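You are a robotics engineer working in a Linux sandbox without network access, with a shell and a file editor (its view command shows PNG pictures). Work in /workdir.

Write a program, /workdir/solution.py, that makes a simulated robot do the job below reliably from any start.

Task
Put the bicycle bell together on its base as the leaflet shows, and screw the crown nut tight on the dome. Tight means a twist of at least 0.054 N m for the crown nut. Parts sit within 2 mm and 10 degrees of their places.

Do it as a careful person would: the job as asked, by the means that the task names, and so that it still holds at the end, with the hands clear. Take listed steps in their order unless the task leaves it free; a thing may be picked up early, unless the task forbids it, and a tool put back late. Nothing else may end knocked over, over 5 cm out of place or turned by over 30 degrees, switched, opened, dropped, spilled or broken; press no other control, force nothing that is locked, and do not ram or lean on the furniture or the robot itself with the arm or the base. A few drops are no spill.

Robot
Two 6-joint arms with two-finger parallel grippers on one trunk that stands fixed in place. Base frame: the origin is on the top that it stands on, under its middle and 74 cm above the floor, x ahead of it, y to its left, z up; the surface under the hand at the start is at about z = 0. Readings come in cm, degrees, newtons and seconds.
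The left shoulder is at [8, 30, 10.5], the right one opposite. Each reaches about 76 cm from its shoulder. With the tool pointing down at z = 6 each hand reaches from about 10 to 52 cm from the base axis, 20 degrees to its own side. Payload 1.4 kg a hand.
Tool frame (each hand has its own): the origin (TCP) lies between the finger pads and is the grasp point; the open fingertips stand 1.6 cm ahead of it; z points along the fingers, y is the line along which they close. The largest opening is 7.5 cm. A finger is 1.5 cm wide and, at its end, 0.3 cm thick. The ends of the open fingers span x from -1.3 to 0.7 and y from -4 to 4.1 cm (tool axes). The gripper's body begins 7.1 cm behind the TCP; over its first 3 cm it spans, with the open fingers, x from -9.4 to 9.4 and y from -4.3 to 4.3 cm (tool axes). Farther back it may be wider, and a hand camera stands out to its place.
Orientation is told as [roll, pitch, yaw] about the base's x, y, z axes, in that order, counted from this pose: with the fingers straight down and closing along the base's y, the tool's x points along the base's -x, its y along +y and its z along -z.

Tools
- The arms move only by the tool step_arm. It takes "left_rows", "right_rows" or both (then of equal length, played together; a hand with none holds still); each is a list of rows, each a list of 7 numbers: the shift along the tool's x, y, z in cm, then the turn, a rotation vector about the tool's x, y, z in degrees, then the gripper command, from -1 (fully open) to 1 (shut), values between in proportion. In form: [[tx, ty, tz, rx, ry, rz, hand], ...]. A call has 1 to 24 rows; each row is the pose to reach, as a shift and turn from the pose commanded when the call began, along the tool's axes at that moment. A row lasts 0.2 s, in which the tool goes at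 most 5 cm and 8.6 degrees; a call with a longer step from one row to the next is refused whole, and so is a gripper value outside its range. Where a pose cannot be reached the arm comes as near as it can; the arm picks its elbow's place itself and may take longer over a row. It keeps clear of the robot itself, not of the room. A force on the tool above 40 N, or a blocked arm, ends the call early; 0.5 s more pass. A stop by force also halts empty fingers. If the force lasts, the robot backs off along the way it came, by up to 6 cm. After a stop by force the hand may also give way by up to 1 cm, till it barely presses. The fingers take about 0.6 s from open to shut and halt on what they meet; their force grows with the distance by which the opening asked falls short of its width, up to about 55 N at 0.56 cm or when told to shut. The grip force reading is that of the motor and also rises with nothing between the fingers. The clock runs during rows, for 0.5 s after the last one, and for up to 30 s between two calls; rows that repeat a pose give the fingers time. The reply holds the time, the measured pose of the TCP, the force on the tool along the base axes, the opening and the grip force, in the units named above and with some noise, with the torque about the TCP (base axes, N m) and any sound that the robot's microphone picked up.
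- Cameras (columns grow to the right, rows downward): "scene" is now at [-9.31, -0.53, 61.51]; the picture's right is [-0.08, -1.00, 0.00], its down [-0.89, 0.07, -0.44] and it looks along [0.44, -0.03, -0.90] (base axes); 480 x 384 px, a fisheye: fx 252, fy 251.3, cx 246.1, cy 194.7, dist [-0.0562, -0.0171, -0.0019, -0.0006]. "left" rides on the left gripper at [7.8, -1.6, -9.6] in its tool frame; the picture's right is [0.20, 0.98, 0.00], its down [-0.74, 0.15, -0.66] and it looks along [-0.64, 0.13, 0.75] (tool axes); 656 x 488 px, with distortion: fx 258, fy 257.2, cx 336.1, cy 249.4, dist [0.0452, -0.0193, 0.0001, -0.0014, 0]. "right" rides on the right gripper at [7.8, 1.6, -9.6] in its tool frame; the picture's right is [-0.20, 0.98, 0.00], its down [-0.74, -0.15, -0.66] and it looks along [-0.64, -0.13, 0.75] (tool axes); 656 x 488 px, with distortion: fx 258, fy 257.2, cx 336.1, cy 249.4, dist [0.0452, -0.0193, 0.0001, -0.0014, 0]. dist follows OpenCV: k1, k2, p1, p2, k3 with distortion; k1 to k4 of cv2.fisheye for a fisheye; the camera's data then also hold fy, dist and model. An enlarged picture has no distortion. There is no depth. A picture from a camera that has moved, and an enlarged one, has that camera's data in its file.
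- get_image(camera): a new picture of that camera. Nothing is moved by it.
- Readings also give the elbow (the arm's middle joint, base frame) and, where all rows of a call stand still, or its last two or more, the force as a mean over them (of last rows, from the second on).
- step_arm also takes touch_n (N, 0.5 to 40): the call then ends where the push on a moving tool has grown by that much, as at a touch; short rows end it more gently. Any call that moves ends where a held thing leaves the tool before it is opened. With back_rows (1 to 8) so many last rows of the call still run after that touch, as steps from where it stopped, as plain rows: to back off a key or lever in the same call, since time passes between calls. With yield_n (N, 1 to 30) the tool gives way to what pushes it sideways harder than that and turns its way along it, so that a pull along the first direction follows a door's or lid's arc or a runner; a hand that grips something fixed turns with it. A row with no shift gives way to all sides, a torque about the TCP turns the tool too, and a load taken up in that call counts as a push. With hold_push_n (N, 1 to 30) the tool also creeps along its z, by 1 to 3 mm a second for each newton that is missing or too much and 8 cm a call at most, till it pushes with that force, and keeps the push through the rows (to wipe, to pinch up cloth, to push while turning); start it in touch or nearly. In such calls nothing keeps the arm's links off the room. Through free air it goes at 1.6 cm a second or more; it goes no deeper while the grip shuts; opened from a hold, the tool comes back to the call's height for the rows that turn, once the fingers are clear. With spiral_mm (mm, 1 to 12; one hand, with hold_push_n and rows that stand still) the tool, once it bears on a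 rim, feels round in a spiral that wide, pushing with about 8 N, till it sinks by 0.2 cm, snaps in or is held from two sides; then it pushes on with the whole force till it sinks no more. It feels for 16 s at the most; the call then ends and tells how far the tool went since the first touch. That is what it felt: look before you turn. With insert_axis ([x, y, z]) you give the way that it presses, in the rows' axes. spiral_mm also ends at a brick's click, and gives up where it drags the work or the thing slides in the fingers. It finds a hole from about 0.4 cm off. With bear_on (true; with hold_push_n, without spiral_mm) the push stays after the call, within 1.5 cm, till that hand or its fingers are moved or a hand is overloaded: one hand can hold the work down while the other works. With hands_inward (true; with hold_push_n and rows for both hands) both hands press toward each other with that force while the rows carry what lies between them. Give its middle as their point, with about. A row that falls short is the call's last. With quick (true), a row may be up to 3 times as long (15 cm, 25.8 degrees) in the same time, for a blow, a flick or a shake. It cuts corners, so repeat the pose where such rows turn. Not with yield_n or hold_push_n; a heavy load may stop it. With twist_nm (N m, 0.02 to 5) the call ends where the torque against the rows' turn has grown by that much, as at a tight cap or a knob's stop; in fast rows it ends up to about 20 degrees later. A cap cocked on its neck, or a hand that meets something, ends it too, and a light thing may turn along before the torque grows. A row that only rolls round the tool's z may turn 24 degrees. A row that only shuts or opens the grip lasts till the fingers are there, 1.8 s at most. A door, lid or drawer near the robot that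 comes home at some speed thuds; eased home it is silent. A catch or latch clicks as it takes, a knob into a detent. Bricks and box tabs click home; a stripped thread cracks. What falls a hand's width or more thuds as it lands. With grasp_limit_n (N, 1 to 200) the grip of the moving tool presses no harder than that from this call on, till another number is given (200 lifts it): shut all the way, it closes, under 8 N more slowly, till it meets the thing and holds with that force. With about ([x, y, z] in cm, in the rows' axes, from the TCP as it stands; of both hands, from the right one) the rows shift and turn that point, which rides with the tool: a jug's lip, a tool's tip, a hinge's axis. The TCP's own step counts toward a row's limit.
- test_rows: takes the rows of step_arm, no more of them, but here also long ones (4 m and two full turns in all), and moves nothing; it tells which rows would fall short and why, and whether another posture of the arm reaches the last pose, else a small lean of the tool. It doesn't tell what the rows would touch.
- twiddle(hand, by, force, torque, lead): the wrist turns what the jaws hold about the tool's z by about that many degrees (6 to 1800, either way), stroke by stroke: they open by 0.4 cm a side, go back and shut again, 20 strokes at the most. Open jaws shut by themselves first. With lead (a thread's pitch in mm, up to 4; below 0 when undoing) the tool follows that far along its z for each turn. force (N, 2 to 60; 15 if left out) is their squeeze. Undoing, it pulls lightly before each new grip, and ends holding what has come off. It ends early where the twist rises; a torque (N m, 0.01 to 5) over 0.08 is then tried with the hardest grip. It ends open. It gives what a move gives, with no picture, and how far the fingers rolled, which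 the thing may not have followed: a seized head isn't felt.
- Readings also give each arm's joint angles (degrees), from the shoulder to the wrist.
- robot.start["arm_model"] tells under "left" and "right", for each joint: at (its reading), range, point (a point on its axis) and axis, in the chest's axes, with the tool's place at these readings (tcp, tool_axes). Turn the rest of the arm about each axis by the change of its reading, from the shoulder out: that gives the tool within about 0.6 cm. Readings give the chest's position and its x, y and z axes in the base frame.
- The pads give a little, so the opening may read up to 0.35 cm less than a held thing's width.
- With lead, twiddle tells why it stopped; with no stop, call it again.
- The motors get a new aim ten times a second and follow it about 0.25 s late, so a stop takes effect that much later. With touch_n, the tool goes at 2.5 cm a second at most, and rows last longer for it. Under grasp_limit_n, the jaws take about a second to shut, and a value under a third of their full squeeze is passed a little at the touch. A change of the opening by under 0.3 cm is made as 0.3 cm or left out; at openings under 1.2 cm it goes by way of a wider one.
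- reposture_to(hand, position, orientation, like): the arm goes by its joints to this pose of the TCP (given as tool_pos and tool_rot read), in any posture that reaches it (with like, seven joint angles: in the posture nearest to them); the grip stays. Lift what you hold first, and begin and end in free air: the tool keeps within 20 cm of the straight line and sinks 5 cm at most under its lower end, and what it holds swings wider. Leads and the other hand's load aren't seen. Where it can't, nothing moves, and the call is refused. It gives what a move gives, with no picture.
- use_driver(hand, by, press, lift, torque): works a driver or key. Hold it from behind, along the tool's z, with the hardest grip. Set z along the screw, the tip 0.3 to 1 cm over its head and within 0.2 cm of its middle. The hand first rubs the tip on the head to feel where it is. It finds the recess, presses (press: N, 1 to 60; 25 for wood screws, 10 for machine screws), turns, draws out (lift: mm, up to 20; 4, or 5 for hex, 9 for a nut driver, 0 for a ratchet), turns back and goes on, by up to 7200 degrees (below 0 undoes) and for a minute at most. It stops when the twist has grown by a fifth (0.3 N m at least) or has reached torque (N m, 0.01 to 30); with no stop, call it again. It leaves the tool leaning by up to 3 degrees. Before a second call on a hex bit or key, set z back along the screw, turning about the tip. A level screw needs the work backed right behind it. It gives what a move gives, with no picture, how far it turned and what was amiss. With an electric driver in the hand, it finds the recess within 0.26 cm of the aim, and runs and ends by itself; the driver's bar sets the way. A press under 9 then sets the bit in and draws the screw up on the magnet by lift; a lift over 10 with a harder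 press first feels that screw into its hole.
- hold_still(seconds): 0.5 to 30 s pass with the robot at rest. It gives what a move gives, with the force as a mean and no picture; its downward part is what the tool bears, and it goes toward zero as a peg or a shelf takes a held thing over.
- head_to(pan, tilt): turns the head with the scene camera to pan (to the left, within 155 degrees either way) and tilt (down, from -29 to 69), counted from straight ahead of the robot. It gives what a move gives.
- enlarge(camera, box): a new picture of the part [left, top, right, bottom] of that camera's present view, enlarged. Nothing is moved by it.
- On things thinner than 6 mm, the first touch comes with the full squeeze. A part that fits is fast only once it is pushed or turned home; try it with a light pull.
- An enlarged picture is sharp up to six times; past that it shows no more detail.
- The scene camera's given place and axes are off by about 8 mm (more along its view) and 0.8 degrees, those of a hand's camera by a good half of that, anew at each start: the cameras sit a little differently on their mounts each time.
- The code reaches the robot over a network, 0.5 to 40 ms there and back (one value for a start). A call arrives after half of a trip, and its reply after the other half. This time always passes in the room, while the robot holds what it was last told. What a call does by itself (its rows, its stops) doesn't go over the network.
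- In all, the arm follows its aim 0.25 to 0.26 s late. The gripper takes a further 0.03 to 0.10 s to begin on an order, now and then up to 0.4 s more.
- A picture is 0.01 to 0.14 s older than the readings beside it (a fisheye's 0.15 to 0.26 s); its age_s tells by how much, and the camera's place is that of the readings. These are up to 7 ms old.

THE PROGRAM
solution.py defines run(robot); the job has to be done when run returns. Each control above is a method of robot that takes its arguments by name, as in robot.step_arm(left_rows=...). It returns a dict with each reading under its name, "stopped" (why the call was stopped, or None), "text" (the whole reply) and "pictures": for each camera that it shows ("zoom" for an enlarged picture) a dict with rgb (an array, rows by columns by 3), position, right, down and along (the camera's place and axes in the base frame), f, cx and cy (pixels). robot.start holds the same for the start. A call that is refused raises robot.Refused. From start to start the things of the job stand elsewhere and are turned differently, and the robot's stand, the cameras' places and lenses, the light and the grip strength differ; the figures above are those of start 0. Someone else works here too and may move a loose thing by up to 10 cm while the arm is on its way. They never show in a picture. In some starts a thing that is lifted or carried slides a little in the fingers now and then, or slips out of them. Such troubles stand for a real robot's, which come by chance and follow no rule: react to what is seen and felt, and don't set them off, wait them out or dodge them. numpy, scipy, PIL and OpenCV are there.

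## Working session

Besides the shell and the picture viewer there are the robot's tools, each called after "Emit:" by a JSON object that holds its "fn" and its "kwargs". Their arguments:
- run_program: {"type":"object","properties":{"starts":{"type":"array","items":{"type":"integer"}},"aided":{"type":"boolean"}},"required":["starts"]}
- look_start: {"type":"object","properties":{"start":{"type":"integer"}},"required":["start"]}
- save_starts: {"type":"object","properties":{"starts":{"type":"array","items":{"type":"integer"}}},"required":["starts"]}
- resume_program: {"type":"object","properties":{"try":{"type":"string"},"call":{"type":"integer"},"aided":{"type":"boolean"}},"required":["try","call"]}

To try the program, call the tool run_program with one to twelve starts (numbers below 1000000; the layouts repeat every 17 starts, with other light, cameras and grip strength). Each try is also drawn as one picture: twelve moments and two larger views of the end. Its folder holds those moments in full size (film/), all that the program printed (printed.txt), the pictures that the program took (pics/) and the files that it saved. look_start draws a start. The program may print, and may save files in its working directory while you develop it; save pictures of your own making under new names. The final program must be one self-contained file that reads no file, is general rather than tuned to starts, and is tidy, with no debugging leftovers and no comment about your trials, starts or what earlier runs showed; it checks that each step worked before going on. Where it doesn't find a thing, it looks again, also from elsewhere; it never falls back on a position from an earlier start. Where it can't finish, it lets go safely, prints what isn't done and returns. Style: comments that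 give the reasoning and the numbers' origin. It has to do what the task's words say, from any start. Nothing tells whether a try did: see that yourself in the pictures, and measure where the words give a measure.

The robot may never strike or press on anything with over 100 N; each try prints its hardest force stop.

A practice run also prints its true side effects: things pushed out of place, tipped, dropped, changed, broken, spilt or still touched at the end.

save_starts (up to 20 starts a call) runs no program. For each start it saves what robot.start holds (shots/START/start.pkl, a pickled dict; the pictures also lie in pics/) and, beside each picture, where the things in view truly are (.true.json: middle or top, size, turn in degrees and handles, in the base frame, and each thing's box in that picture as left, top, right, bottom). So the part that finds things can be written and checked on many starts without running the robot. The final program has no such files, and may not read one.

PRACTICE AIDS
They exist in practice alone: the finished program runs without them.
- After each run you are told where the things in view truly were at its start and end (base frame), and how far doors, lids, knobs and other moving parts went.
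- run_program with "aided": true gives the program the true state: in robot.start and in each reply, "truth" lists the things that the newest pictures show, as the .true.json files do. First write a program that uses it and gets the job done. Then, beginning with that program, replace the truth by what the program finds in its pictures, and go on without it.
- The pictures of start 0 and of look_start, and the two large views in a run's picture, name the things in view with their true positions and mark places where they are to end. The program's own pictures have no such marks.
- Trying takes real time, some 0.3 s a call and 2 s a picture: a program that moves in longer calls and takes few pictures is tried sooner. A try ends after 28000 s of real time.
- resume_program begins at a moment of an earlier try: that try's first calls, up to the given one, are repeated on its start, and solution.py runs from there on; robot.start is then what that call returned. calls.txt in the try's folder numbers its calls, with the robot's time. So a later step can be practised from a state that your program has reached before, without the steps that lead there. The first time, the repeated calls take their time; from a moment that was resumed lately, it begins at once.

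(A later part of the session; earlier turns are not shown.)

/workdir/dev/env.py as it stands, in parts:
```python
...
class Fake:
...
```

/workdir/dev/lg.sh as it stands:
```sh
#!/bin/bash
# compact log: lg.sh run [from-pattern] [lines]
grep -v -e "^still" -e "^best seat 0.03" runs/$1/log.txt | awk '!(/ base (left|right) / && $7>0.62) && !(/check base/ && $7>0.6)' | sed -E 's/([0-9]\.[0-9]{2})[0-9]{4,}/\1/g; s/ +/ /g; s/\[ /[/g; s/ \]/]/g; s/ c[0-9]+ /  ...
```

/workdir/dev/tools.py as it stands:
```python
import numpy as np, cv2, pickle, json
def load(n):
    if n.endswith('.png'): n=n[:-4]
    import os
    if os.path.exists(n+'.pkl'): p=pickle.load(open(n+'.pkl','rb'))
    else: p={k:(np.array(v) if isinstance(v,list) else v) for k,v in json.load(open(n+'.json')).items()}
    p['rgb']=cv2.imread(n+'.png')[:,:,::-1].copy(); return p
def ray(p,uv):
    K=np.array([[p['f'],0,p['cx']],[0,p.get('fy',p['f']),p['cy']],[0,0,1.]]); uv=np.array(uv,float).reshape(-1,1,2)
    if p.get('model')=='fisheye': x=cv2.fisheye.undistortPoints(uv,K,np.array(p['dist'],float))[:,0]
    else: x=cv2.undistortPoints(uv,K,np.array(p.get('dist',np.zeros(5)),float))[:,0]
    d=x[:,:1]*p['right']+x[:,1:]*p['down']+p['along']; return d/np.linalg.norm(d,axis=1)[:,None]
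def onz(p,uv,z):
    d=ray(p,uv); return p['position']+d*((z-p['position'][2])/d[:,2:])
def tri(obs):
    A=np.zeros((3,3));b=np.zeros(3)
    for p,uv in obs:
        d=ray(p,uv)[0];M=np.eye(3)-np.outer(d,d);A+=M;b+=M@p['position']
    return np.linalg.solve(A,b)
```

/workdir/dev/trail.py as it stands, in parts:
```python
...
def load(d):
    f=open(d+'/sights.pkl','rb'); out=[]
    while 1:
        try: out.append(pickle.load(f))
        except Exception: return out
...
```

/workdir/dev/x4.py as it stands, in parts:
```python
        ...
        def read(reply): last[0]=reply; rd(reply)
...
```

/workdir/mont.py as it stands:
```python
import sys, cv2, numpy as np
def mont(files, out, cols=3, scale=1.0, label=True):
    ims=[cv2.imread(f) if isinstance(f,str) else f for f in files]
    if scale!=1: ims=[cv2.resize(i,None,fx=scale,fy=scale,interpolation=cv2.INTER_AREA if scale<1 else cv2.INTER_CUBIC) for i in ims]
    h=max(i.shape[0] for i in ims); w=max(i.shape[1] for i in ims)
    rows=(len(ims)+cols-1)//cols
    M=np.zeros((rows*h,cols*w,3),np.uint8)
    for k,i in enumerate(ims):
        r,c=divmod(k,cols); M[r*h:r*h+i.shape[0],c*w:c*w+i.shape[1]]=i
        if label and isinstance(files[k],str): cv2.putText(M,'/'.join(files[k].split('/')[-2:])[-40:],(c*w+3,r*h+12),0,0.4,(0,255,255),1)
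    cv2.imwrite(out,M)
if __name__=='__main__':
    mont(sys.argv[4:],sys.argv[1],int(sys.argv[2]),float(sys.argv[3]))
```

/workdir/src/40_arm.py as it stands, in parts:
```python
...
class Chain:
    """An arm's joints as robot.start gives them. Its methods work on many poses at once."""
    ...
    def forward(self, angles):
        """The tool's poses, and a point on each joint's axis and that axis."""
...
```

Emit:
{"fn": "run_program", "kwargs": {"starts": [133,130,121]}}

```text
start 133: the program ran to its end; ended at 243 s after 218 calls; force stops 0; side effects: none; picture: runs/022_start133/film.png
truly, at the start (base frame, cm): thumb lever middle [38.7, 21.5, 2.2], turned -90.0 degrees; lever spring middle [37.0, -10.4, 0.3], turned 68.0 degrees; double gear middle [32.0, 21.5, 1.8], turned -90.0 degrees; rotor arm middle [18.9, 3.2, 1.0], turned 62.0 degrees; bell dome middle [41.5, 8.6, 2.0], turned -95.0 degrees; bell base middle [33.0, 8.0, 5.6], turned -90.0 degrees; bell board middle [33.0, 8.0, 1.0], turned -90.0 degrees; bell leaflet middle [59.1, 3.9, 13.3], turned -82.0 degrees
truly, at the end (base frame, cm): thumb lever middle [38.7, 21.5, 2.2], turned -90.0 degrees; lever spring middle [37.0, -10.4, 0.3], turned 68.0 degrees; double gear middle [32.0, 21.5, 1.8], turned -90.0 degrees; rotor arm middle [18.9, 3.2, 1.0], turned 62.0 degrees; bell dome middle [41.9, 9.2, 2.0], turned -97.0 degrees; bell base middle [33.0, 8.0, 5.7], turned -90.0 degrees; bell board middle [33.0, 8.0, 1.0], turned -90.0 degrees

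start 130: the program ran to its end; ended at 240 s after 218 calls; force stops 0; side effects: none; picture: runs/022_start130/film.png
truly, at the start (base frame, cm): thumb lever middle [38.7, 16.5, 2.2], turned -90.0 degrees; lever spring middle [36.8, -14.9, 0.8], turned 104.0 degrees; rotor arm middle [19.2, 5.6, 1.0], turned -121.0 degrees; bell dome middle [38.5, -8.5, 2.0], turned -90.0 degrees; crown nut middle [32.2, 24.9, 0.5], turned 154.0 degrees; bell base middle [33.0, 3.0, 5.7], turned -90.0 degrees; bell board middle [33.0, 3.0, 1.0], turned -90.0 degrees; bell leaflet middle [58.4, -0.1, 13.3], turned -79.0 degrees
truly, at the end (base frame, cm): thumb lever middle [38.7, 16.4, 2.2], turned -91.0 degrees; lever spring middle [36.8, -14.9, 0.8], turned 104.0 degrees; rotor arm middle [19.2, 5.6, 1.0], turned -121.0 degrees; bell dome middle [38.5, -8.5, 2.0], turned -90.0 degrees; crown nut middle [32.2, 24.9, 0.5], turned 154.0 degrees; bell base middle [33.0, 3.0, 5.7], turned -90.0 degrees; bell board middle [33.0, 3.0, 1.0], turned -90.0 degrees

start 121: the program ran to its end; ended at 245 s after 218 calls; force stops 0; side effects: none; picture: runs/022_start121/film.png
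truly, at the start (base frame, cm): thumb lever middle [38.7, 6.5, 2.2], turned -90.0 degrees; lever spring middle [42.2, 14.9, 0.3], turned 38.0 degrees; rotor arm middle [20.5, -11.0, 1.0], turned -133.0 degrees; bell dome middle [36.4, -18.5, 2.0], turned -56.0 degrees; crown nut middle [32.1, -26.5, 0.5], turned -144.0 degrees; bell base middle [33.0, -7.0, 5.6], turned -90.0 degrees; bell board middle [33.0, -7.0, 1.0], turned -90.0 degrees; bell leaflet middle [56.7, -4.8, 13.3], turned -93.0 degrees; inner tube box middle [44.0, 70.0, -4.8], turned -97.0 degrees
truly, at the end (base frame, cm): thumb lever middle [39.1, 7.3, 2.1], turned -112.0 degrees; lever spring middle [42.2, 14.9, 0.3], turned 38.0 degrees; rotor arm middle [20.5, -11.0, 1.0], turned -133.0 degrees; striker ring middle [26.8, -15.5, 1.9], turned -90.0 degrees; striker ring middle [26.8, -20.5, 1.9], turned -90.0 degrees; bell dome middle [36.4, -18.5, 2.0], turned -56.0 degrees; crown nut middle [32.1, -26.5, 0.5], turned -144.0 degrees; bell base middle [33.0, -7.0, 5.7], turned -90.0 degrees; bell board middle [33.0, -7.0, 1.0], turned -90.0 degrees; inner tube box middle [44.0, 70.0, -4.8], turned -97.0 degrees
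```

```bash
cd /workdir && cat > dev/f1.py <<'E'
import pickle,numpy as np,sys
np.set_printoptions(precision=2,suppress=True,linewidth=200)
for st in (133,130,121):
    D=pickle.load(open(f'/workdir/runs/022_start{st}/fr.pkl','rb'))
    groups={}
    for d in D: groups.setdefault((d[0],d[1]),[]).append(d)
    for key,G in groups.items():
        A=np.array([g[2] for g in G]); Q=np.array([g[3] for g in G]); n=np.array([g[5] for g in G])
        lag=(A-Q)[1:]; mv=np.diff(Q,axis=0); n=n[1:]
        print(st,key,'creep in hold',np.abs(mv[n==9]).max(0))
        up=[lag[(mv[:,j]>.06)&(n<9),j] for j in range(6)]; dn=[lag[(mv[:,j]<-.06)&(n<9),j] for j in range(6)]
        f=lambda L,g:np.array([g(x) if len(x) else np.nan for x in L])
        print('   up',f(up,np.mean),'sd',f(up,np.std),'| dn',f(dn,np.mean),'sd',f(dn,np.std))
E
python3 dev/f1.py
```

```text
133 ('left', (33, 20, 6)) creep in hold [0.02 0.01 0.03 0.02 0.   0.09]
   up [-0.01 -0.07  0.04 -0.07  0.12 -0.06] sd [0.16 0.19 0.17 0.18 0.18 0.2 ] | dn [-0.03 -0.14  0.12 -0.05  0.01 -0.07] sd [0.17 0.15 0.22 0.19 0.14 0.23]
133 ('left', (22, 8, 12)) creep in hold [0.13 0.03 0.06 0.03 0.01 0.08]
   up [ 0.03 -0.27  0.09  0.06  0.13 -0.  ] sd [0.15 0.15 0.21 0.15 0.14 0.2 ] | dn [-0.02 -0.17  0.2  -0.08 -0.04 -0.01] sd [0.11 0.16 0.21 0.17 0.08 0.11]
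133 ('left', (40, 12, 5)) creep in hold [0.05 0.25 0.1  0.5  0.09 0.34]
   up [ 0.06  0.15 -0.11  0.13  0.29  0.03] sd [0.16 0.34 0.39 0.25 0.33 0.18] | dn [-0.07  0.16 -0.01  0.19  0.24 -0.22] sd [0.15 0.43 0.34 0.45 0.46 0.2 ]
133 ('right', (33, -5, 14)) creep in hold [0.04 0.12 0.2  0.13 0.06 0.08]
   up [ 0.04  0.08 -0.17 -0.06  0.07  0.11] sd [0.05 0.22 0.38 0.22 0.14 0.17] | dn [ 0.   -0.07 -0.04  0.16 -0.05 -0.02] sd [0.07 0.12 0.37 0.24 0.1  0.13]
133 ('right', (20, -20, 5)) creep in hold [0.16 0.05 0.06 0.05 0.14 0.09]
   up [-0.11 -0.03  0.1  -0.04  0.05 -0.08] sd [0.14 0.24 0.21 0.18 0.13 0.12] | dn [-0.05 -0.08  0.09 -0.14 -0.1  -0.09] sd [0.14 0.26 0.27 0.2  0.17 0.17]
130 ('left', (33, 20, 6)) creep in hold [0.05 0.09 0.08 0.08 0.12 0.05]
   up [ 0.02  0.   -0.07  0.02  0.05  0.01] sd [0.11 0.15 0.16 0.17 0.16 0.16] | dn [-0.05 -0.06 -0.02 -0.08 -0.12 -0.07] sd [0.1  0.23 0.2  0.15 0.17 0.16]
130 ('left', (22, 8, 12)) creep in hold [0.08 0.05 0.06 0.09 0.08 0.08]
   up [-0.04 -0.09  0.03 -0.02  0.14 -0.01] sd [0.12 0.16 0.21 0.17 0.09 0.18] | dn [-0.06 -0.13  0.17 -0.19 -0.03 -0.08] sd [0.1  0.16 0.15 0.21 0.12 0.18]
130 ('left', (40, 12, 5)) creep in hold [0.02 0.14 0.13 0.15 0.18 0.18]
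   up [-0.03  0.07 -0.1  -0.    0.11  0.05] sd [0.05 0.12 0.18 0.26 0.14 0.14] | dn [-0.09 -0.08 -0.17  0.03 -0.09 -0.09] sd [0.07 0.24 0.34 0.2  0.16 0.14]
130 ('right', (33, -5, 14)) creep in hold [0.03 0.08 0.28 0.13 0.09 0.11]
   up [ 0.08 -0.05  0.11 -0.27  0.07  0.16] sd [0.12 0.17 0.28 0.1  0.16 0.19] | dn [-0.   -0.15  0.24 -0.02 -0.04 -0.01] sd [0.11 0.21 0.26 0.16 0.14 0.16]
130 ('right', (20, -20, 5)) creep in hold [0.07 0.08 0.13 0.06 0.11 0.06]
   up [ 0.13 -0.14  0.09  0.11  0.14  0.2 ] sd [0.11 0.18 0.13 0.09 0.17 0.17] | dn [ 0.18 -0.13  0.11 -0.06  0.05  0.08] sd [0.17 0.16 0.09 0.12 0.13 0.16]
121 ('left', (33, 20, 6)) creep in hold [0.05 0.16 0.21 0.1  0.07 0.14]
   up [-0.01  0.13 -0.11 -0.05  0.03  0.09] sd [0.1  0.14 0.13 0.21 0.11 0.13] | dn [-0.03  0.02  0.02 -0.03 -0.07 -0.13] sd [0.14 0.14 0.15 0.16 0.14 0.18]
121 ('left', (22, 8, 12)) creep in hold [0.03 0.03 0.06 0.02 0.   0.03]
   up [-0.01  0.   -0.03  0.01  0.19  0.05] sd [0.13 0.25 0.21 0.17 0.13 0.19] | dn [-0.05 -0.04  0.14 -0.08 -0.1  -0.1 ] sd [0.11 0.22 0.23 0.24 0.13 0.14]
121 ('left', (40, 12, 5)) creep in hold [0.03 0.06 0.08 0.42 0.04 0.09]
   up [-0.03  0.33 -0.29  0.26  0.06  0.06] sd [0.12 0.32 0.31 0.37 0.17 0.28] | dn [-0.1   0.17 -0.14  0.31  0.07 -0.17] sd [0.09 0.37 0.3  0.58 0.36 0.18]
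121 ('right', (33, -5, 14)) creep in hold [0.11 0.09 0.08 0.09 0.06 0.01]
   up [ 0.05  0.08 -0.11 -0.12  0.01  0.1 ] sd [0.13 0.2  0.29 0.14 0.16 0.13] | dn [-0.01 -0.05  0.08  0.01 -0.04 -0.05] sd [0.1  0.22 0.27 0.22 0.14 0.11]
121 ('right', (20, -20, 5)) creep in hold [0.11 0.04 0.13 0.19 0.1  0.06]
   up [ 0.09 -0.06  0.03  0.11  0.07  0.26] sd [0.23 0.18 0.1  0.16 0.18 0.19] | dn [ 0.21 -0.06  0.02 -0.04 -0.1   0.09] sd [0.16 0.21 0.11 0.11 0.14 0.25]
```

```bash
cd /workdir && cat > dev/f2.py <<'E'
exec(open('/workdir/dev/env.py').read())
np.set_printoptions(precision=2,suppress=True,linewidth=220)
st=133
D=pickle.load(open(f'/workdir/runs/022_start{st}/fr.pkl','rb'))
ch={s:Chain(Fake(st%17).start,s) for s in('left','right')}
G=[d for d in D if d[0]=='left' and d[1]==(33,20,6)]
for a,b in zip(G,G[1:]):
    c=ch['left']; TA,TQ,TP=c.forward(np.array([b[2],b[3],a[2]]))[0]
    print(b[5],'daim',b[2]-a[2],'mv',b[3]-a[3],'lag',b[2]-b[3],'dtcp',TA[:3,3]-TP[:3,3],'miss',TQ[:3,3]-TA[:3,3])
E
python3 dev/f2.py
```

```text
1 daim [ 0.09  0.21  0.08 -0.33  0.23  0.11] mv [-0.07  0.46 -0.24 -0.22 -0.01 -0.07] lag [ 0.22  0.3  -0.12 -0.06  0.4   0.35] dtcp [ 0.08 -0.01 -0.14] miss [-0.06  0.04  0.1 ]
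1 daim [-0.32  0.35  0.22  0.18  0.02  0.33] mv [-0.13  0.46  0.32  0.05  0.28  0.39] lag [ 0.03  0.19 -0.22  0.07  0.14  0.29] dtcp [-0.15  0.2  -0.24] miss [-0.08  0.02  0.  ]
1 daim [-1.1  -0.24 -0.72  0.9   0.06 -0.44] mv [-1.   -0.   -0.97  0.87  0.02 -0.1 ] lag [-0.08 -0.05  0.03  0.09  0.17 -0.05] dtcp [0.21 0.56 0.43] miss [ 0.02 -0.1  -0.01]
1 daim [-0.2  -0.06  0.   -0.07  0.32  0.25] mv [ 0.02 -0.15 -0.01  0.09  0.69  0.32] lag [-0.3   0.04  0.04 -0.07 -0.19 -0.12] dtcp [0.09 0.15 0.02] miss [-0.03 -0.1   0.03]
1 daim [-1.46 -1.13 -0.1  -0.25  0.13  0.13] mv [-1.61 -0.92 -0.38  0.04  0.02  0.05] lag [-0.15 -0.18  0.32 -0.35 -0.08 -0.05] dtcp [0.47 0.66 0.56] miss [-0.01 -0.06  0.05]
1 daim [ 3.18 -1.67 -0.57  2.57  0.97  0.99] mv [ 3.2  -1.52 -0.76  2.43  0.69  1.01] lag [-0.18 -0.32  0.51 -0.21  0.2  -0.06] dtcp [-1.09 -1.11  1.07] miss [ 0.09 -0.19  0.06]
9 daim [0. 0. 0. 0. 0. 0.] mv [ 0.02  0.   -0.03  0.02  0.    0.02] lag [-0.2  -0.33  0.53 -0.23  0.19 -0.07] dtcp [0. 0. 0.] miss [ 0.09 -0.2   0.07]
1 daim [-0.13 -0.41  0.04  0.   -0.31 -0.17] mv [-0.31 -0.38 -0.02  0.16 -0.35 -0.12] lag [-0.01 -0.36  0.59 -0.39  0.24 -0.12] dtcp [-0.01 -0.01  0.18] miss [ 0.08 -0.12  0.09]
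1 daim [-0.04 -0.03 -0.06  0.    0.02 -0.3 ] mv [-0.   -0.17  0.24 -0.3   0.26 -0.31] lag [-0.06 -0.23  0.3  -0.09  0.   -0.12] dtcp [0.04 0.04 0.04] miss [ 0.09 -0.07  0.02]
1 daim [ 0.89  1.34  0.48 -1.23  1.1  -0.75] mv [ 0.62  1.14  0.63 -1.18  0.55 -0.75] lag [ 0.21 -0.03  0.15 -0.15  0.55 -0.13] dtcp [ 0.15 -0.12 -0.85] miss [-0.01 -0.07  0.05]
1 daim [ 0.22 -0.27  0.23 -0.01 -0.31 -0.08] mv [ 0.48 -0.02  0.37 -0.11  0.05  0.19] lag [-0.05 -0.28  0.01 -0.04  0.19 -0.39] dtcp [-0.16 -0.15  0.03] miss [-0.05 -0.1  -0.12]
1 daim [ 0.03  0.16 -0.59 -0.66  0.12 -0.28] mv [ 0.14  0.1  -0.83 -0.46  0.27 -0.29] lag [-0.16 -0.21  0.25 -0.25  0.05 -0.38] dtcp [ 0.55 -0.15  0.14] miss [-0.02 -0.12  0.01]
1 daim [ 0.35  1.14 -2.01  0.38  0.66 -0.45] mv [ 0.07  0.8  -1.43 -0.22  0.38 -0.85] lag [ 0.12  0.13 -0.33  0.35  0.33  0.03] dtcp [ 0.76 -0.23  0.29] miss [-0.02 -0.02 -0.08]
9 daim [0. 0. 0. 0. 0. 0.] mv [ 0.02  0.01 -0.01  0.    0.    0.02] lag [ 0.1   0.12 -0.32  0.35  0.32  0.01] dtcp [0. 0. 0.] miss [-0.02 -0.03 -0.08]
1 daim [-0.2   0.19  0.06  0.22 -0.09 -0.37] mv [-0.16  0.65 -0.45  0.46  0.16 -0.33] lag [ 0.06 -0.34  0.19  0.11  0.08 -0.03] dtcp [-0.1   0.15 -0.11] miss [ 0.12 -0.03 -0.09]
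1 daim [-0.07 -0.27  0.47  0.12 -0.98 -0.72] mv [-0.26 -0.52  0.77 -0.05 -0.98 -0.66] lag [ 0.26 -0.09 -0.11  0.28  0.09 -0.09] dtcp [-0.34 -0.09 -0.05] miss [ 0.09  0.07 -0.1 ]
1 daim [ 1.33  1.02 -0.53 -0.    0.67  0.7 ] mv [ 1.25  0.89 -0.47  0.03  0.42  0.27] lag [ 0.33  0.04 -0.18  0.25  0.34  0.34] dtcp [ 0.02 -0.58 -0.28] miss [ 0.05  0.09 -0.06]
1 daim [ 0.22  0.06  0.   -0.06  0.26 -0.56] mv [ 0.4   0.1   0.05 -0.08  0.58 -0.19] lag [ 0.15  0.01 -0.23  0.27  0.02 -0.03] dtcp [ 0.01  0.   -0.03] miss [ 0.02  0.07 -0.1 ]
1 daim [-0.08  0.02  0.    0.2  -0.39  0.52] mv [-0.1   0.21 -0.17  0.41 -0.3   0.41] lag [ 0.16 -0.18 -0.06  0.06 -0.07  0.08] dtcp [-0.11 -0.07 -0.  ] miss [ 0.02  0.11 -0.11]
1 daim [-0.19  1.    1.83  0.57 -1.31 -1.92] mv [-0.11  0.94  1.74  0.46 -1.49 -1.85] lag [ 0.09 -0.11  0.03  0.17  0.1   0.02] dtcp [-1.28  0.34 -1.13] miss [ 0.08 -0.02 -0.05]
9 daim [0. 0. 0. 0. 0. 0.] mv [-0.01 -0.    0.    0.    0.    0.09] lag [ 0.1  -0.11  0.03  0.17  0.1  -0.07] dtcp [0. 0. 0.] miss [ 0.08 -0.02 -0.05]
2 daim [ 0.44 -0.03 -0.17  0.04 -0.05  0.21] mv [ 0.42  0.06 -0.22  0.29  0.07  0.13] lag [ 0.11 -0.2   0.08 -0.08 -0.02  0.01] dtcp [-0.01 -0.26  0.08] miss [ 0.01  0.06 -0.06]
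2 daim [ 0.02  0.01 -0.43  0.28 -0.62  0.4 ] mv [ 0.15 -0.3  -0.02  0.02 -0.41  0.54] lag [-0.02  0.11 -0.33  0.18 -0.24 -0.13] dtcp [ 0.03 -0.25  0.18] miss [-0.06  0.08 -0.08]
2 daim [ 0.04 -2.29 -1.23  0.15  2.51 -0.61] mv [-0.05 -2.07 -1.46  0.25  2.11 -0.8 ] lag [ 0.07 -0.11 -0.1   0.08  0.16  0.06] dtcp [0.93 0.45 1.54] miss [-0.02  0.   -0.09]
2 daim [-0.31  0.15  0.   -0.13 -0.09  0.13] mv [-0.31  0.02  0.   -0.01  0.01  0.09] lag [ 0.07  0.02 -0.1  -0.03  0.06  0.1 ] dtcp [ 0.09  0.1  -0.07] miss [-0.05  0.04 -0.03]
2 daim [-0.24  0.17  0.   -0.51 -0.19 -0.13] mv [-0.27  0.1   0.05 -0.43 -0.25 -0.19] lag [ 0.1   0.08 -0.14 -0.11  0.12  0.15] dtcp [ 0.22 -0.   -0.09] miss [-0.1   0.07 -0.01]
2 daim [ 0.01 -1.69  0.    0.63 -0.08  0.  ] mv [ 0.29 -1.4  -0.38  0.76  0.01  0.25] lag [-0.18 -0.2   0.24 -0.23  0.04 -0.1 ] dtcp [-0.19  0.04  0.82] miss [-0.03 -0.11  0.01]
9 daim [0. 0. 0. 0. 0. 0.] mv [-0.   -0.   -0.02  0.02 -0.   -0.  ] lag [-0.18 -0.19  0.26 -0.26  0.04 -0.1 ] dtcp [0. 0. 0.] miss [-0.03 -0.11  0.02]
2 daim [ 0.13 -0.11  0.    0.    0.07  0.  ] mv [ 0.01  0.01 -0.15  0.14  0.    0.01] lag [-0.07 -0.31  0.4  -0.39  0.11 -0.11] dtcp [-0.01 -0.04  0.05] miss [-0.01 -0.07  0.03]
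2 daim [ 0.42 -0.35  0.   -0.54 -0.23  0.98] mv [ 0.42 -0.74  0.51 -0.84 -0.2   0.77] lag [-0.07  0.08 -0.11 -0.09  0.07  0.1 ] dtcp [ 0.12 -0.43  0.16] miss [-0.1  -0.01 -0.01]
2 daim [-1.76  0.24  0.   -0.    0.52 -0.35] mv [-1.6   0.25 -0.25  0.18  0.26  0.01] lag [-0.23  0.07  0.14 -0.28  0.33 -0.27] dtcp [ 0.37  1.02 -0.11] miss [-0.12 -0.21  0.1 ]
2 daim [-0.16  0.06  0.18  0.17  0.    0.05] mv [ 0.   -0.01  0.17  0.01  0.26  0.01] lag [-0.39  0.14  0.14 -0.12  0.07 -0.23] dtcp [-0.12  0.13 -0.1 ] miss [-0.06 -0.23  0.12]
2 daim [-0.36 -0.08 -0.04  0.07 -0.02  0.1 ] mv [-0.42  0.05 -0.03  0.08 -0.02  0.08] lag [-0.33  0.01  0.13 -0.14  0.07 -0.21] dtcp [0.05 0.16 0.05] miss [-0.06 -0.19  0.06]
2 daim [-2.51  1.24 -0.13 -1.76  0.02  1.98] mv [-2.64  1.42 -0.12 -1.94  0.08  1.81] lag [-0.19 -0.16  0.11  0.04  0.01 -0.04] dtcp [ 1.13  0.85 -0.58] miss [ 0.03 -0.12 -0.03]
9 daim [0. 0. 0. 0. 0. 0.] mv [-0.   -0.   -0.02  0.02  0.   -0.  ] lag [-0.19 -0.16  0.13  0.02  0.01 -0.04] dtcp [0. 0. 0.] miss [ 0.03 -0.12 -0.02]
2 daim [ 0.12  0.04  0.    0.72  0.   -0.28] mv [0.13 0.06 0.21 0.49 0.07 0.07] lag [-0.21 -0.18 -0.08  0.24 -0.06 -0.4 ] dtcp [-0.31  0.05 -0.01] miss [ 0.03 -0.13 -0.12]
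2 daim [-0.47  0.05  0.    0.1  -0.28  0.74] mv [-0.47  0.28 -0.36  0.46 -0.17  0.44] lag [-0.21 -0.41  0.28 -0.11 -0.17 -0.11] dtcp [ 0.01  0.11 -0.02] miss [ 0.05 -0.08 -0.08]
2 daim [ 1.44 -1.82  0.06 -2.43  0.28  0.25] mv [ 1.25 -1.95 -0.   -2.39 -0.    0.29] lag [-0.01 -0.28  0.34 -0.16  0.11 -0.15] dtcp [ 0.83 -0.99  0.86] miss [ 0.08 -0.08  0.01]
2 daim [ 0.14  0.    0.46  0.51 -0.27  0.09] mv [ 0.16 -0.1   0.48  0.41 -0.14  0.21] lag [-0.04 -0.18  0.32 -0.07 -0.02 -0.27] dtcp [-0.47 -0.02 -0.21] miss [ 0.11 -0.07  0.05]
2 daim [-0.4   0.   -0.52  1.12 -0.58 -0.18] mv [-0.24  0.06 -0.53  1.03 -0.52 -0.  ] lag [-0.21 -0.25  0.32  0.03 -0.08 -0.45] dtcp [-0.2   0.12  0.23] miss [ 0.13 -0.17  0.02]
2 daim [ 0.75  0.    0.   -0.85 -0.2  -1.76] mv [ 0.78  0.04 -0.04 -0.45 -0.05 -1.52] lag [-0.23 -0.28  0.36 -0.37 -0.23 -0.68] dtcp [ 0.2  -0.41  0.  ] miss [-0.01 -0.11  0.02]
9 daim [0. 0. 0. 0. 0. 0.] mv [0. 0. 0. 0. 0. 0.] lag [-0.23 -0.28  0.36 -0.37 -0.23 -0.68] dtcp [0. 0. 0.] miss [-0.01 -0.11  0.02]
```

```bash
cd /workdir && cat > dev/lc.sh <<'E'
#!/bin/bash
# more compact: no base lines, no repeated stops
W=${W:-165} dev/lg.sh $1 "$2" 2000 | grep -v -e "^#.* base \(left\|right\) sup 0.[6-9]" -e "scan bell dome" -e "^EARLIER" | awk '!(/^stopped/ && p ~ /^stopped/){print} {p=$0}' | head -${3:-80}
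E
chmod +x dev/lc.sh; dev/lc.sh 020_start120 "PLAN keeper link" 60; echo ......;  dev/lc.sh 020_start120 "PLAN crown nut" 110 | grep -v "^ at"
```

```text
PLAN keeper link right 2.53 [27.7 1.77 1.73] t0 [0. 5. 90.] [0. 5. 50.] [-0. -0.01 0.04]
#124 t282 part keeper link sup 0.96 n 375 [0.03 -0. 0.1 0.02 0.01 -0.13]
#125 t284 part keeper link sup 0.98 n 375 [-0.01 -0.01 0.1 0.02 0.02 0.09]
#126 t291 part keeper link sup 0.97 n 375 [-0.06 -0.02 0.06 0.02 0.03 0.01]
#127 t294 part keeper link sup 0.97 n 375 [-0.05 0. 0.06 0.02 0.03 0.15]
grasped 2.77 2.88 [-0.08 0.01 -0.07 -0.05 0.16 0.29]
#130 t305 watch keeper link sup 0.93 n 545 [-0.03 -0.01 0.04 -0.32 -0.18 -0.]
 at [-0.02 0.07 -3.33] 1.30 in hand [-0.01 -0.04 0.06 -0.39 -0.13 -0.] lag [0.05 -0.09 0.1] [-0.1 -0.4 -0.1] 2.77
#133 t312 watch keeper link sup 0.94 n 512 [0.01 0.02 0.01 0.22 0. -0.01]
 at [0.01 0.02 -1.68] 0.14 in hand [0. -0. -0. 0.09 0.07 -0.05] lag [-0.16 -0.17 0.35] [-0.5 -0.5 0.7] 2.77
stopped ['time_s: 314.6', 'right hand out of reach, approached as far as the arm can: row 1 (row 1: the arm would meet the other arm; short by 0.4 cm and 0.0 degrees
#136 t318 watch keeper link sup 0.95 n 503 [0.06 0.02 -0.03 -0.1 -0.06 -0.06]
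 at [0.16 0.15 -0.82] 0.12 in hand [-0. 0. 0. -0.07 -0.02 0.02] lag [0. 0. 0.] [0.9 1.1 1.1] 2.77
stopped ['time_s: 319.6', 'right hand out of reach, approached as far as the arm can: row 1 (row 1: the arm would meet the other arm; short by 0.4 cm and 0.0 degrees
#139 t324 watch keeper link sup 0.95 n 502 [-0.01 -0.01 -0.01 0.12 -0. -0.01]
 at [0.18 0.14 -0.82] 0.04 in hand [-0. -0. -0. 0.1 -0. 0.] lag [-0.43 -0.41 0.51] [0.5 -0.8 0.3] 2.77
#142 t330 watch keeper link sup 0.95 n 502 [-0. 0. 0.01 -0.1 0. -0.01]
 at [0.18 0.14 -0.83] 0.10 in hand [0. -0. 0. -0.11 0. -0.01] lag [-0.73 -0.7 0.5] [-0.1 1.2 -0.9] 2.77
#145 t336 watch keeper link sup 0.94 n 501 [-0.03 0.01 0. 0. -0.05 0.14]
 at [0.19 0.14 -0.89] 0.08 in hand [0. -0. -0. -0.02 -0.05 0.09] lag [-0.72 -0.72 0.55] [1.4 0.3 -0.5] 2.77
#148 t342 watch keeper link sup 0.95 n 503 [0.05 0.01 -0. 0. -0.01 -0.11]
 at [0.2 0.13 -0.9] 0.13 in hand [0. 0. -0. -0.02 0.01 -0.09] lag [-0.77 -0.68 0.56] [0.5 1.3 0.5] 2.77
#151 t348 watch keeper link sup 0.94 n 503 [-0.03 0.01 -0.01 -0.01 -0.01 -0.04]
 at [0.24 0.14 -0.87] 0.12 in hand [-0. -0. -0. -0.02 -0.01 -0.03] lag [-0.76 -0.72 0.54] [-0.2 0. 1.1] 2.77
#154 t354 watch keeper link sup 0.95 n 504 [0.02 -0.01 -0. 0.1 0. 0.02]
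 at [0.29 0.17 -0.82] 0.11 in hand [0. 0. -0. 0.09 0.01 0.03] lag [-0.81 -0.71 0.5] [1. 1.1 -0.9] 2.77
#157 t360 watch keeper link sup 0.93 n 509 [-0.04 0.02 -0.01 0.05 0.04 0.09]
 at [0.29 0.06 -1.2] 0.10 in hand [0. -0. -0. 0.01 0.02 -0.01] lag [-0.79 -0.66 0.53] [0.8 1.2 -0.5] 2.77
#160 t367 watch keeper link sup 0.94 n 504 [-0.01 0.05 0. 0.1 -0.06 0.05]
 at [0.25 0.01 -0.98] 0.12 in hand [-0. -0. 0. -0.05 -0.03 -0.03] lag [-0.79 -0.65 0.61] [0. -0.8 -0.1] 2.77
#163 t368 watch keeper link sup 0.94 n 500 [-0.07 -0.01 0.02 -0.12 0.03 0.14]
 at [0.33 0.1 -0.5] 0.17 in hand [-0. -0. 0. -0.09 0.05 0.05] lag [-0.86 -0.7 0.61] [0.4 0.4 1.1] 2.77
#166 t369 watch keeper link sup 0.94 n 502 [-0.02 0. -0.03 0.13 -0.02 0.06]
 at [0.28 0.08 -0.53] 0.07 in hand [0. 0. -0.01 0.11 0. 0.04] lag [-0.87 -0.69 0.69] [-1.2 -1. 0.5] 2.77
#169 t374 watch keeper link sup 0.93 n 500 [0. -0.01 0. -0.02 0. -0.04]
 at [0.24 0.1 -0.49] 0.09 in hand [-0. -0. 0.01 -0.04 0. -0.05] lag [-0.83 -0.68 0.61] [-0.3 -1.7 0.2] 2.77
#172 t378 watch keeper link sup 0.94 n 497 [0.12 0.01 -0.03 -0.24 -0.04 -0.19]
 at [0.13 0.28 -0.42] 0.31 in hand [-0. 0. -0. -0.19 -0.01 -0.04] lag [-0.83 -0.81 0.58] [0. 0.4 0.4] 2.77
#175 t384 watch keeper link sup 0.94 n 505 [0.01 0. 0.03 0.15 0.01 0.02]
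 at [0.34 0.2 -0.87] 0.32 in hand [0. -0. 0. 0.08 0.03 0.06] lag [-0.84 -0.74 0.51] [1.1 -0.4 0.9] 2.77
#178 t389 watch keeper link sup 0.94 n 509 [0.01 0.03 -0.01 0.2 -0.03 -0.04]
 at [0.23 0.18 -1.39] 0.17 in hand [-0. -0. 0.01 0.06 -0.07 -0.07] lag [-0.78 -0.74 0.61] [-0.2 -1.1 0.] 2.77
#181 t396 watch keeper link sup 0.95 n 501 [0.01 0.03 -0.03 0.06 0.01 -0.01]
 at [0.22 0.21 -0.85] 0.09 in hand [0. 0. -0.01 -0.01 0.02 0.05] lag [-0.77 -0.76 0.54] [0.6 1.5 -0.4] 2.77
#184 t402 watch keeper link sup 0.94 n 510 [0.02 0.03 0. 0.07 0.01 -0.03]
 at [0.2 0.18 -1.26] 0.19 in hand [0. 0. -0. 0.03 -0.01 -0.06] lag [-0.77 -0.73 0.54] [-0.1 -0.2 -0.5] 2.77
#187 t409 watch keeper link sup 0.95 n 503 [-0.01 0.02 -0.02 0.09 -0.05 0.09]
 at [0.25 0.12 -0.93] 0.13 in hand [-0. -0. 0. 0.03 -0.04 0.04] lag [-0.78 -0.7 0.59] [0.1 0.5 -0.6] 2.77
#190 t415 watch keeper link sup 0.94 n 503 [0. 0.02 -0. -0.11 0.03 -0.06]
 at [0.31 0.18 -0.95] 0.19 in hand [-0. 0. 0. -0.11 0.04 -0.02] lag [-0.83 -0.73 0.6] [-0.6 -0.5 -0.5] 2.77
#193 t421 watch keeper link sup 0.93 n 507 [0.01 0.01 -0.01 0.03 0.02 -0.03]
 at [0.25 0.15 -1.38] 0.10 in hand [0. -0. 0. -0.05 -0. -0.05] lag [-0.79 -0.71 0.56] [-0.3 -0.5 -0.7] 2.77
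#196 t428 watch keeper link sup 0.94 n 500 [-0.02 0.02 -0.01 0.16 0.04 0.]
 at [0.27 0.15 -0.86] 0.10 in hand [-0. 0. -0. 0.09 0.03 0.06] lag [-0.79 -0.72 0.53] [-0.3 0.8 0.1] 2.77
#199 t434 watch keeper link sup 0.94 n 507 [-0.04 0.02 -0.02 0.04 -0.05 0.14]
 at [0.23 0.11 -1.24] 0.09 in hand [-0. 0. -0.01 0. -0.05 0.03] lag [-0.75 -0.7 0.54] [-0.5 -0.1 0.] 2.77
#202 t441 watch keeper link sup 0.94 n 502 [-0.06 0.03 -0.01 0.11 0.01 0.12]
 at [0.27 0.14 -0.83] 0.08 in hand [0. 0. -0. 0.07 0.05 0.03] lag [-0.77 -0.74 0.52] [0.1 1.2 0.] 2.77
#205 t442 watch keeper link sup 0.94 n 500 [-0. -0.05 0.01 -0.08 -0.01 0.]
 at [0.3 0.16 -0.59] 0.09 in hand [-0. -0.01 0.01 -0.08 0.03 0.] lag [-0.86 -0.7 0.71] [0. -1.3 0.3] 2.77
......
PLAN crown nut left 2.92 [31.82 15.92 0.02] t0 [0. -0. 5.] [0. 0. 60.] [0. 0. 0.17]
#457 t952 part crown nut sup 0.71 n 375 [-0.65 1.17 -0.03 0.03 -0.02 -4.72]
#458 t954 part crown nut sup 0.71 n 375 [-0.2 0.06 0.08 0.06 -0.06 -0.91]
#459 t961 part crown nut sup 0.72 n 375 [-0.25 -0.06 0.04 0.06 -0.05 -0.05]
#460 t968 part crown nut sup 0.74 n 375 [-0.06 -0.01 0.01 0.07 -0.08 0.02]
#461 t974 part crown nut sup 0.75 n 375 [-0.01 0.01 0.03 0.07 -0.08 -0.49]
#462 t981 part crown nut sup 0.75 n 375 [0.01 -0.01 0.01 0.06 -0.07 -0.3]
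#463 t987 part crown nut sup 0.75 n 375 [-0.05 -0.01 -0.01 0.06 -0.07 -0.27]
#464 t994 part crown nut sup 0.76 n 375 [0. -0.01 0.06 0.07 -0.05 -0.35]
#465 t1001 part crown nut sup 0.76 n 375 [0.01 -0. -0.01 0.05 -0.06 -0.78]
#466 t1007 part crown nut sup 0.77 n 375 [-0. -0.01 0.03 0.05 -0.06 -0.72]
TROUBLE crown nut the fingers don't get around the crown nut
#468 t1020 inspect crown nut 1.21 t0 sup 0.80 n 375 [1.35 -0.75 0.03 0.13 -0.04 -1.07]
PLAN crown nut left 2.93 [32.02 16.27 0.02] t0 [0. -0. -1.] [0. 0. 60.] [0. 0. 0.17]
#469 t1031 part crown nut sup 0.73 n 375 [-0.96 0.73 -0.02 0.09 -0.07 -4.96]
#470 t1034 part crown nut sup 0.72 n 375 [-0.08 0.06 0.05 0.06 -0.11 -1.31]
#471 t1040 part crown nut sup 0.75 n 375 [-0.17 -0.11 -0.04 0.06 -0.12 -1.39]
#472 t1047 part crown nut sup 0.77 n 375 [-0.02 -0.04 -0.03 0.04 -0.1 -0.73]
#473 t1053 part crown nut sup 0.78 n 375 [0.04 0.01 -0.01 0.03 -0.09 -1.61]
#474 t1060 part crown nut sup 0.78 n 375 [0.01 -0.02 0. 0.01 -0.08 -1.46]
#475 t1066 part crown nut sup 0.79 n 375 [0.01 -0.01 0. 0.02 -0.07 -1.17]
#476 t1073 part crown nut sup 0.79 n 375 [-0.01 0. -0.03 0.02 -0.04 -0.76]
#477 t1080 part crown nut sup 0.79 n 375 [0.02 0. -0.01 0.02 -0.04 -0.89]
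#478 t1086 part crown nut sup 0.79 n 375 [0. 0.01 -0.01 0.01 -0.04 -1.07]
TROUBLE crown nut the fingers don't get around the crown nut
#481 t1096 inspect crown nut 1.10 t0 sup 0.74 n 375 [0.8 -0.49 0.08 -0.01 -0.1 8.73]
PLAN crown nut left 2.96 [31.63 16.41 0.04] t0 [-0. -0. 9.] [0. 0. 60.] [0. 0. 0.17]
#482 t1099 part crown nut sup 0.73 n 375 [-0.41 0.52 0.03 0.02 -0.06 0.77]
#483 t1101 part crown nut sup 0.72 n 375 [-0.12 0.15 0.08 0.03 -0.05 -0.11]
#484 t1104 part crown nut sup 0.71 n 375 [-0.13 -0.1 0.01 0.02 -0.05 -0.85]
#485 t1111 part crown nut sup 0.73 n 375 [-0.17 -0.02 -0.1 0.04 -0.07 -0.73]
#486 t1117 part crown nut sup 0.76 n 375 [-0.01 0.02 -0.07 0.05 -0.07 -0.98]
#487 t1124 part crown nut sup 0.76 n 375 [-0.07 0.07 -0.14 0.04 -0.04 -0.38]
#488 t1130 part crown nut sup 0.77 n 375 [0.03 0.05 -0.12 0.05 -0.03 -0.6]
#489 t1137 part crown nut sup 0.77 n 375 [0.09 0.05 -0.13 0.05 -0.02 -0.35]
#490 t1144 part crown nut sup 0.76 n 375 [0.09 -0.01 -0.09 0.03 -0.04 -0.83]
#491 t1150 part crown nut sup 0.78 n 375 [0.08 0.04 -0.11 0.02 -0.02 -0.8]
TROUBLE crown nut the fingers don't get around the crown nut
#493 t1156 scan crown nut 1.39 sup 0.85 n 92 [3.33 22.79 -7.17 0.32 0.19 14.57]
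#495 t1166 inspect crown nut 1.29 t0 sup 0.83 n 375 [-0.38 -0.22 -0.07 0.06 0.01 12.93]
PLAN crown nut left 2.93 [31.56 15.96 0.01] t0 [0. 0. 13.] [0. 0. 45.] [0. 0. 0.17]
#496 t1174 part crown nut sup 0.74 n 375 [-0.25 1.28 0.02 0.04 -0.04 -5.41]
#497 t1177 part crown nut sup 0.72 n 375 [-0.07 0.11 0.14 0.03 -0.04 -0.58]
#498 t1184 part crown nut sup 0.72 n 375 [-0.22 -0.04 -0.06 0.06 -0.09 -1.71]
#499 t1191 part crown nut sup 0.72 n 375 [-0. 0.04 -0.07 0.07 -0.12 -0.95]
#500 t1197 part crown nut sup 0.75 n 375 [-0.04 0.04 -0.08 0.06 -0.1 -1.46]
#501 t1204 part crown nut sup 0.76 n 375 [0.01 0.03 -0.11 0.06 -0.08 -1.02]
#502 t1210 part crown nut sup 0.77 n 375 [0.04 0.06 -0.1 0.07 -0.07 -1.01]
#503 t1217 part crown nut sup 0.77 n 375 [0.11 0.01 -0.06 0.06 -0.08 -1.2]
#504 t1224 part crown nut sup 0.77 n 375 [0.04 0.05 -0.11 0.04 -0.04 -0.85]
#505 t1230 part crown nut sup 0.79 n 375 [0.04 -0.02 -0.11 0.05 -0.04 -0.95]
grasped 1.33 1.42 [0.23 -0.1 -0. -0.61 -0.61 0.37]
#508 t1241 watch crown nut sup 0.75 n 387 [-0.19 -0.2 0.22 0.55 0.72 -0.]
#511 t1244 watch crown nut sup 0.80 n 393 [0.18 -0.15 0.02 -0.56 -0.18 0.]
#514 t1252 watch crown nut sup 0.77 n 384 [-0.1 -0.11 -0.03 -0.61 0.21 -0.]
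#517 t1258 watch crown nut sup 0.78 n 382 [-0.05 -0.05 -0.01 0.22 0.31 0.]
#520 t1259 watch crown nut sup 0.79 n 380 [-0. 0. 0.03 -0.18 -0.06 -0.]
#523 t1261 watch crown nut sup 0.77 n 380 [0.01 -0.04 0. 0.24 0.05 0.]
#526 t1263 watch crown nut sup 0.80 n 365 [0.01 -0.02 0.1 0.48 0.07 0.]
twiddled fingers rolled: 0.0; strokes: 0; stopped: the wrist has no room to roll height 0.46 98.21 1.31
#529 t1270 watch crown nut sup 0.81 n 490 [0.01 -0.03 -0.01 -0.3 -0.18 -0.]
#532 t1278 watch crown nut sup 0.81 n 491 [0. -0. -0. 0.03 0.01 0.]
#535 t1284 watch crown nut sup 0.82 n 490 [0. 0. -0. 0.07 0.22 -0.]
#538 t1287 watch crown nut sup 0.79 n 368 [0.02 -0.03 0.17 0. -0.03 0.]
twiddled fingers rolled: 0.0; strokes: 0; stopped: the wrist has no room to roll height 0.52 98.50 1.31
TROUBLE crown nut the nut doesn't take the thread
#541 t1303 inspect crown nut 1.07 t0 sup 0.75 n 375 [0.15 0.21 -0.12 -0.01 0.06 5.33]
#544 t1309 watch crown nut sup 0.75 n 463 [-0.19 -0.18 0.24 -0.15 0.37 0.]
PLAN crown nut right 2.92 [28.7 -6.66 10.3] t0 [-0. -0. -70.] [0. 0. -60.] [0. 0. 0.17]
#547 t1325 watch crown nut sup 0.57 n 496 [0.05 0.04 -0.01 1.21 0.18 -0.]
#550 t1329 watch crown nut sup 0.73 n 493 [-0.04 -0.02 0. -0.25 -0.19 0.]
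#553 t1336 watch crown nut sup 0.78 n 494 [-0.01 -0.01 0. 0.15 0.2 -0.]
#556 t1341 watch crown nut sup 0.78 n 491 [0. 0.01 -0. 0.01 0.08 0.]
grasped 1.31 1.42 [0.06 0.02 0.04 -0.04 -0.08 0.13]
#559 t1344 watch crown nut sup 0.77 n 362 [0.06 -0.01 0.04 0.6 -0.08 0.]
#562 t1411 watch crown nut sup 0.79 n 490 [0.02 0.01 -0.04 -0.15 -0.16 -0.]
twiddled fingers rolled: 710.0; strokes: 5 height 0.33 91.80 4.22
#565 t1415 watch crown nut sup 0.79 n 490 [0.01 0.01 0. 0.24 -0.12 -0.]
#568 t1477 watch crown nut sup 0.75 n 490 [0.03 0.01 -0.05 -0.33 -0.37 -0.]
twiddled fingers rolled: 720.0; strokes: 5 height 0.19 88.23 4.22
#571 t1480 watch crown nut sup 0.76 n 491 [0.02 0.01 0. 0.02 -0.18 -0.]
#574 t1544 watch crown nut sup 0.77 n 484 [0.03 0.01 -0.04 -0.05 -0.2 -0.]
twiddled fingers rolled: 720.0; strokes: 5 height 0.05 86.13 4.22
#577 t1552 watch crown nut sup 0.73 n 485 [0. -0. 0.01 -0.34 0.11 0.]
#580 t1559 watch crown nut sup 0.75 n 486 [0.01 0.01 -0. 0.3 0.03 -0.]
#583 t1604 watch crown nut sup 0.72 n 311 [0.02 -0.01 -0.01 -1.19 -0.72 -0.]
twiddled fingers rolled: 263.0; strokes: 4; stopped: the twist at the wrist rose to the torque asked for height -0.01 -34.01 4.22
#586 t1606 watch crown nut sup 0.75 n 253 [0.14 -0.06 -0.18 0.15 0.97 -0.]
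#589 t1608 watch crown nut sup 0.84 n 216 [0. 0. -0.02 -0.11 -0.02 -0.]
#592 t1615 watch crown nut sup 0.80 n 231 [0.01 0.02 0. 0.26 -0.17 0.]
twist 38 0.04 0.03 -29.13
twist 38 0.03 0.03 -23.78
twist 38 0.01 0.03 -18.25
twist 38 0.04 0.03 -13.23
twist 38 0.08 0.03 -7.82
#595 t1659 watch crown nut sup 0.75 n 480 [-0.01 -0.02 0. -0. 0.71 -0.]
FINAL crown nut [-0.01 -0.02 0. -0. 0.71 -0.] 0.75
```

```bash
cd /workdir && for r in 119 120 121 122 123 124 125 126 128 130 132 133; do echo "== $r"; grep "^stopped" runs/020_start$r/log.txt | sed -E 's/approached as far as the arm can//; s/\(1 is at the shoulder\)//' | awk '{k=$0; gsub(/[0-9.]+/,"",k); if(k!=p) print; p=k}' | cut -c9-200 | head -12; done
```

```text
== 119
== 120
['time_s: 314.6', 'right hand out of reach, : row 1 (row 1: the arm would meet the other arm; short by 0.4 cm and 0.0 degrees)', "right joints allow a turn about the tool's z of: [130.0, -110.
== 121
['time_s: 407.9', "left joints allow a turn about the tool's z of: [200.0, -40.0]", 'stopped in row 6 (left hand): the held thing left the tool; the commanded pose is now the measured one']
['time_s: 538.8', 'right hand out of reach, : row 6 (row 6: joint 6 at its end ; short by 0.1 cm and 4.0 degrees)', "right joints allow a turn about the tool's z of: [0.0, -240.0]"]
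['time_s: 709.3', "right joints allow a turn about the tool's z of: [60.0, -180.0]", 'stopped in row 4 (right hand): the held thing left the tool; the commanded pose is now the measured one']
['time_s: 751.5', 'right hand out of reach, : row 6 (row 6: joint 6 at its end ; short by 0.1 cm and 4.0 degrees)', "right joints allow a turn about the tool's z of: [0.0, -240.0]"]
== 122
['time_s: 1221.8', 'left hand out of reach, : row 9 (row 9: the arm would meet the other arm; short by 2.9 cm and 5.0 degrees)', "left joints allow a turn about the tool's z of: [0.0, -110.0]"
== 123
['time_s: 320.3', 'right hand out of reach, : row 3 (row 3: joint 4 at its end ; short by 0.5 cm and 0.0 degrees)', "right joints allow a turn about the tool's z of: [10.0, -90.0]"]
== 124
== 125
== 126
== 128
['time_s: 370.5', "right hand out of reach, : row 10 (row 10: the arm would meet the robot's body; short by 0.3 cm and 2.0 degrees)", "right joints allow a turn about the tool's z of: [0.0, -9
== 130
['time_s: 504.0', 'left hand out of reach, : row 9 (row 9: joint 6 at its end ; short by 0.1 cm and 5.0 degrees)', "left joints allow a turn about the tool's z of: [240.0, 0.0]"]
['time_s: 710.8', "left joints allow a turn about the tool's z of: [220.0, -20.0]", 'stopped in row 5 (left hand): the held thing left the tool; the commanded pose is now the measured one']
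== 132
['time_s: 253.0', 'right hand out of reach, : row 4 (row 4: joint 6 at its end ; short by 0.1 cm and 4.0 degrees)', "right joints allow a turn about the tool's z of: [0.0, -240.0]"]
['time_s: 1158.2', "right joints allow a turn about the tool's z of: [100.0, -140.0]", 'stopped in row 21 (right hand): the held thing left the tool; the commanded pose is now the measured one
== 133
```

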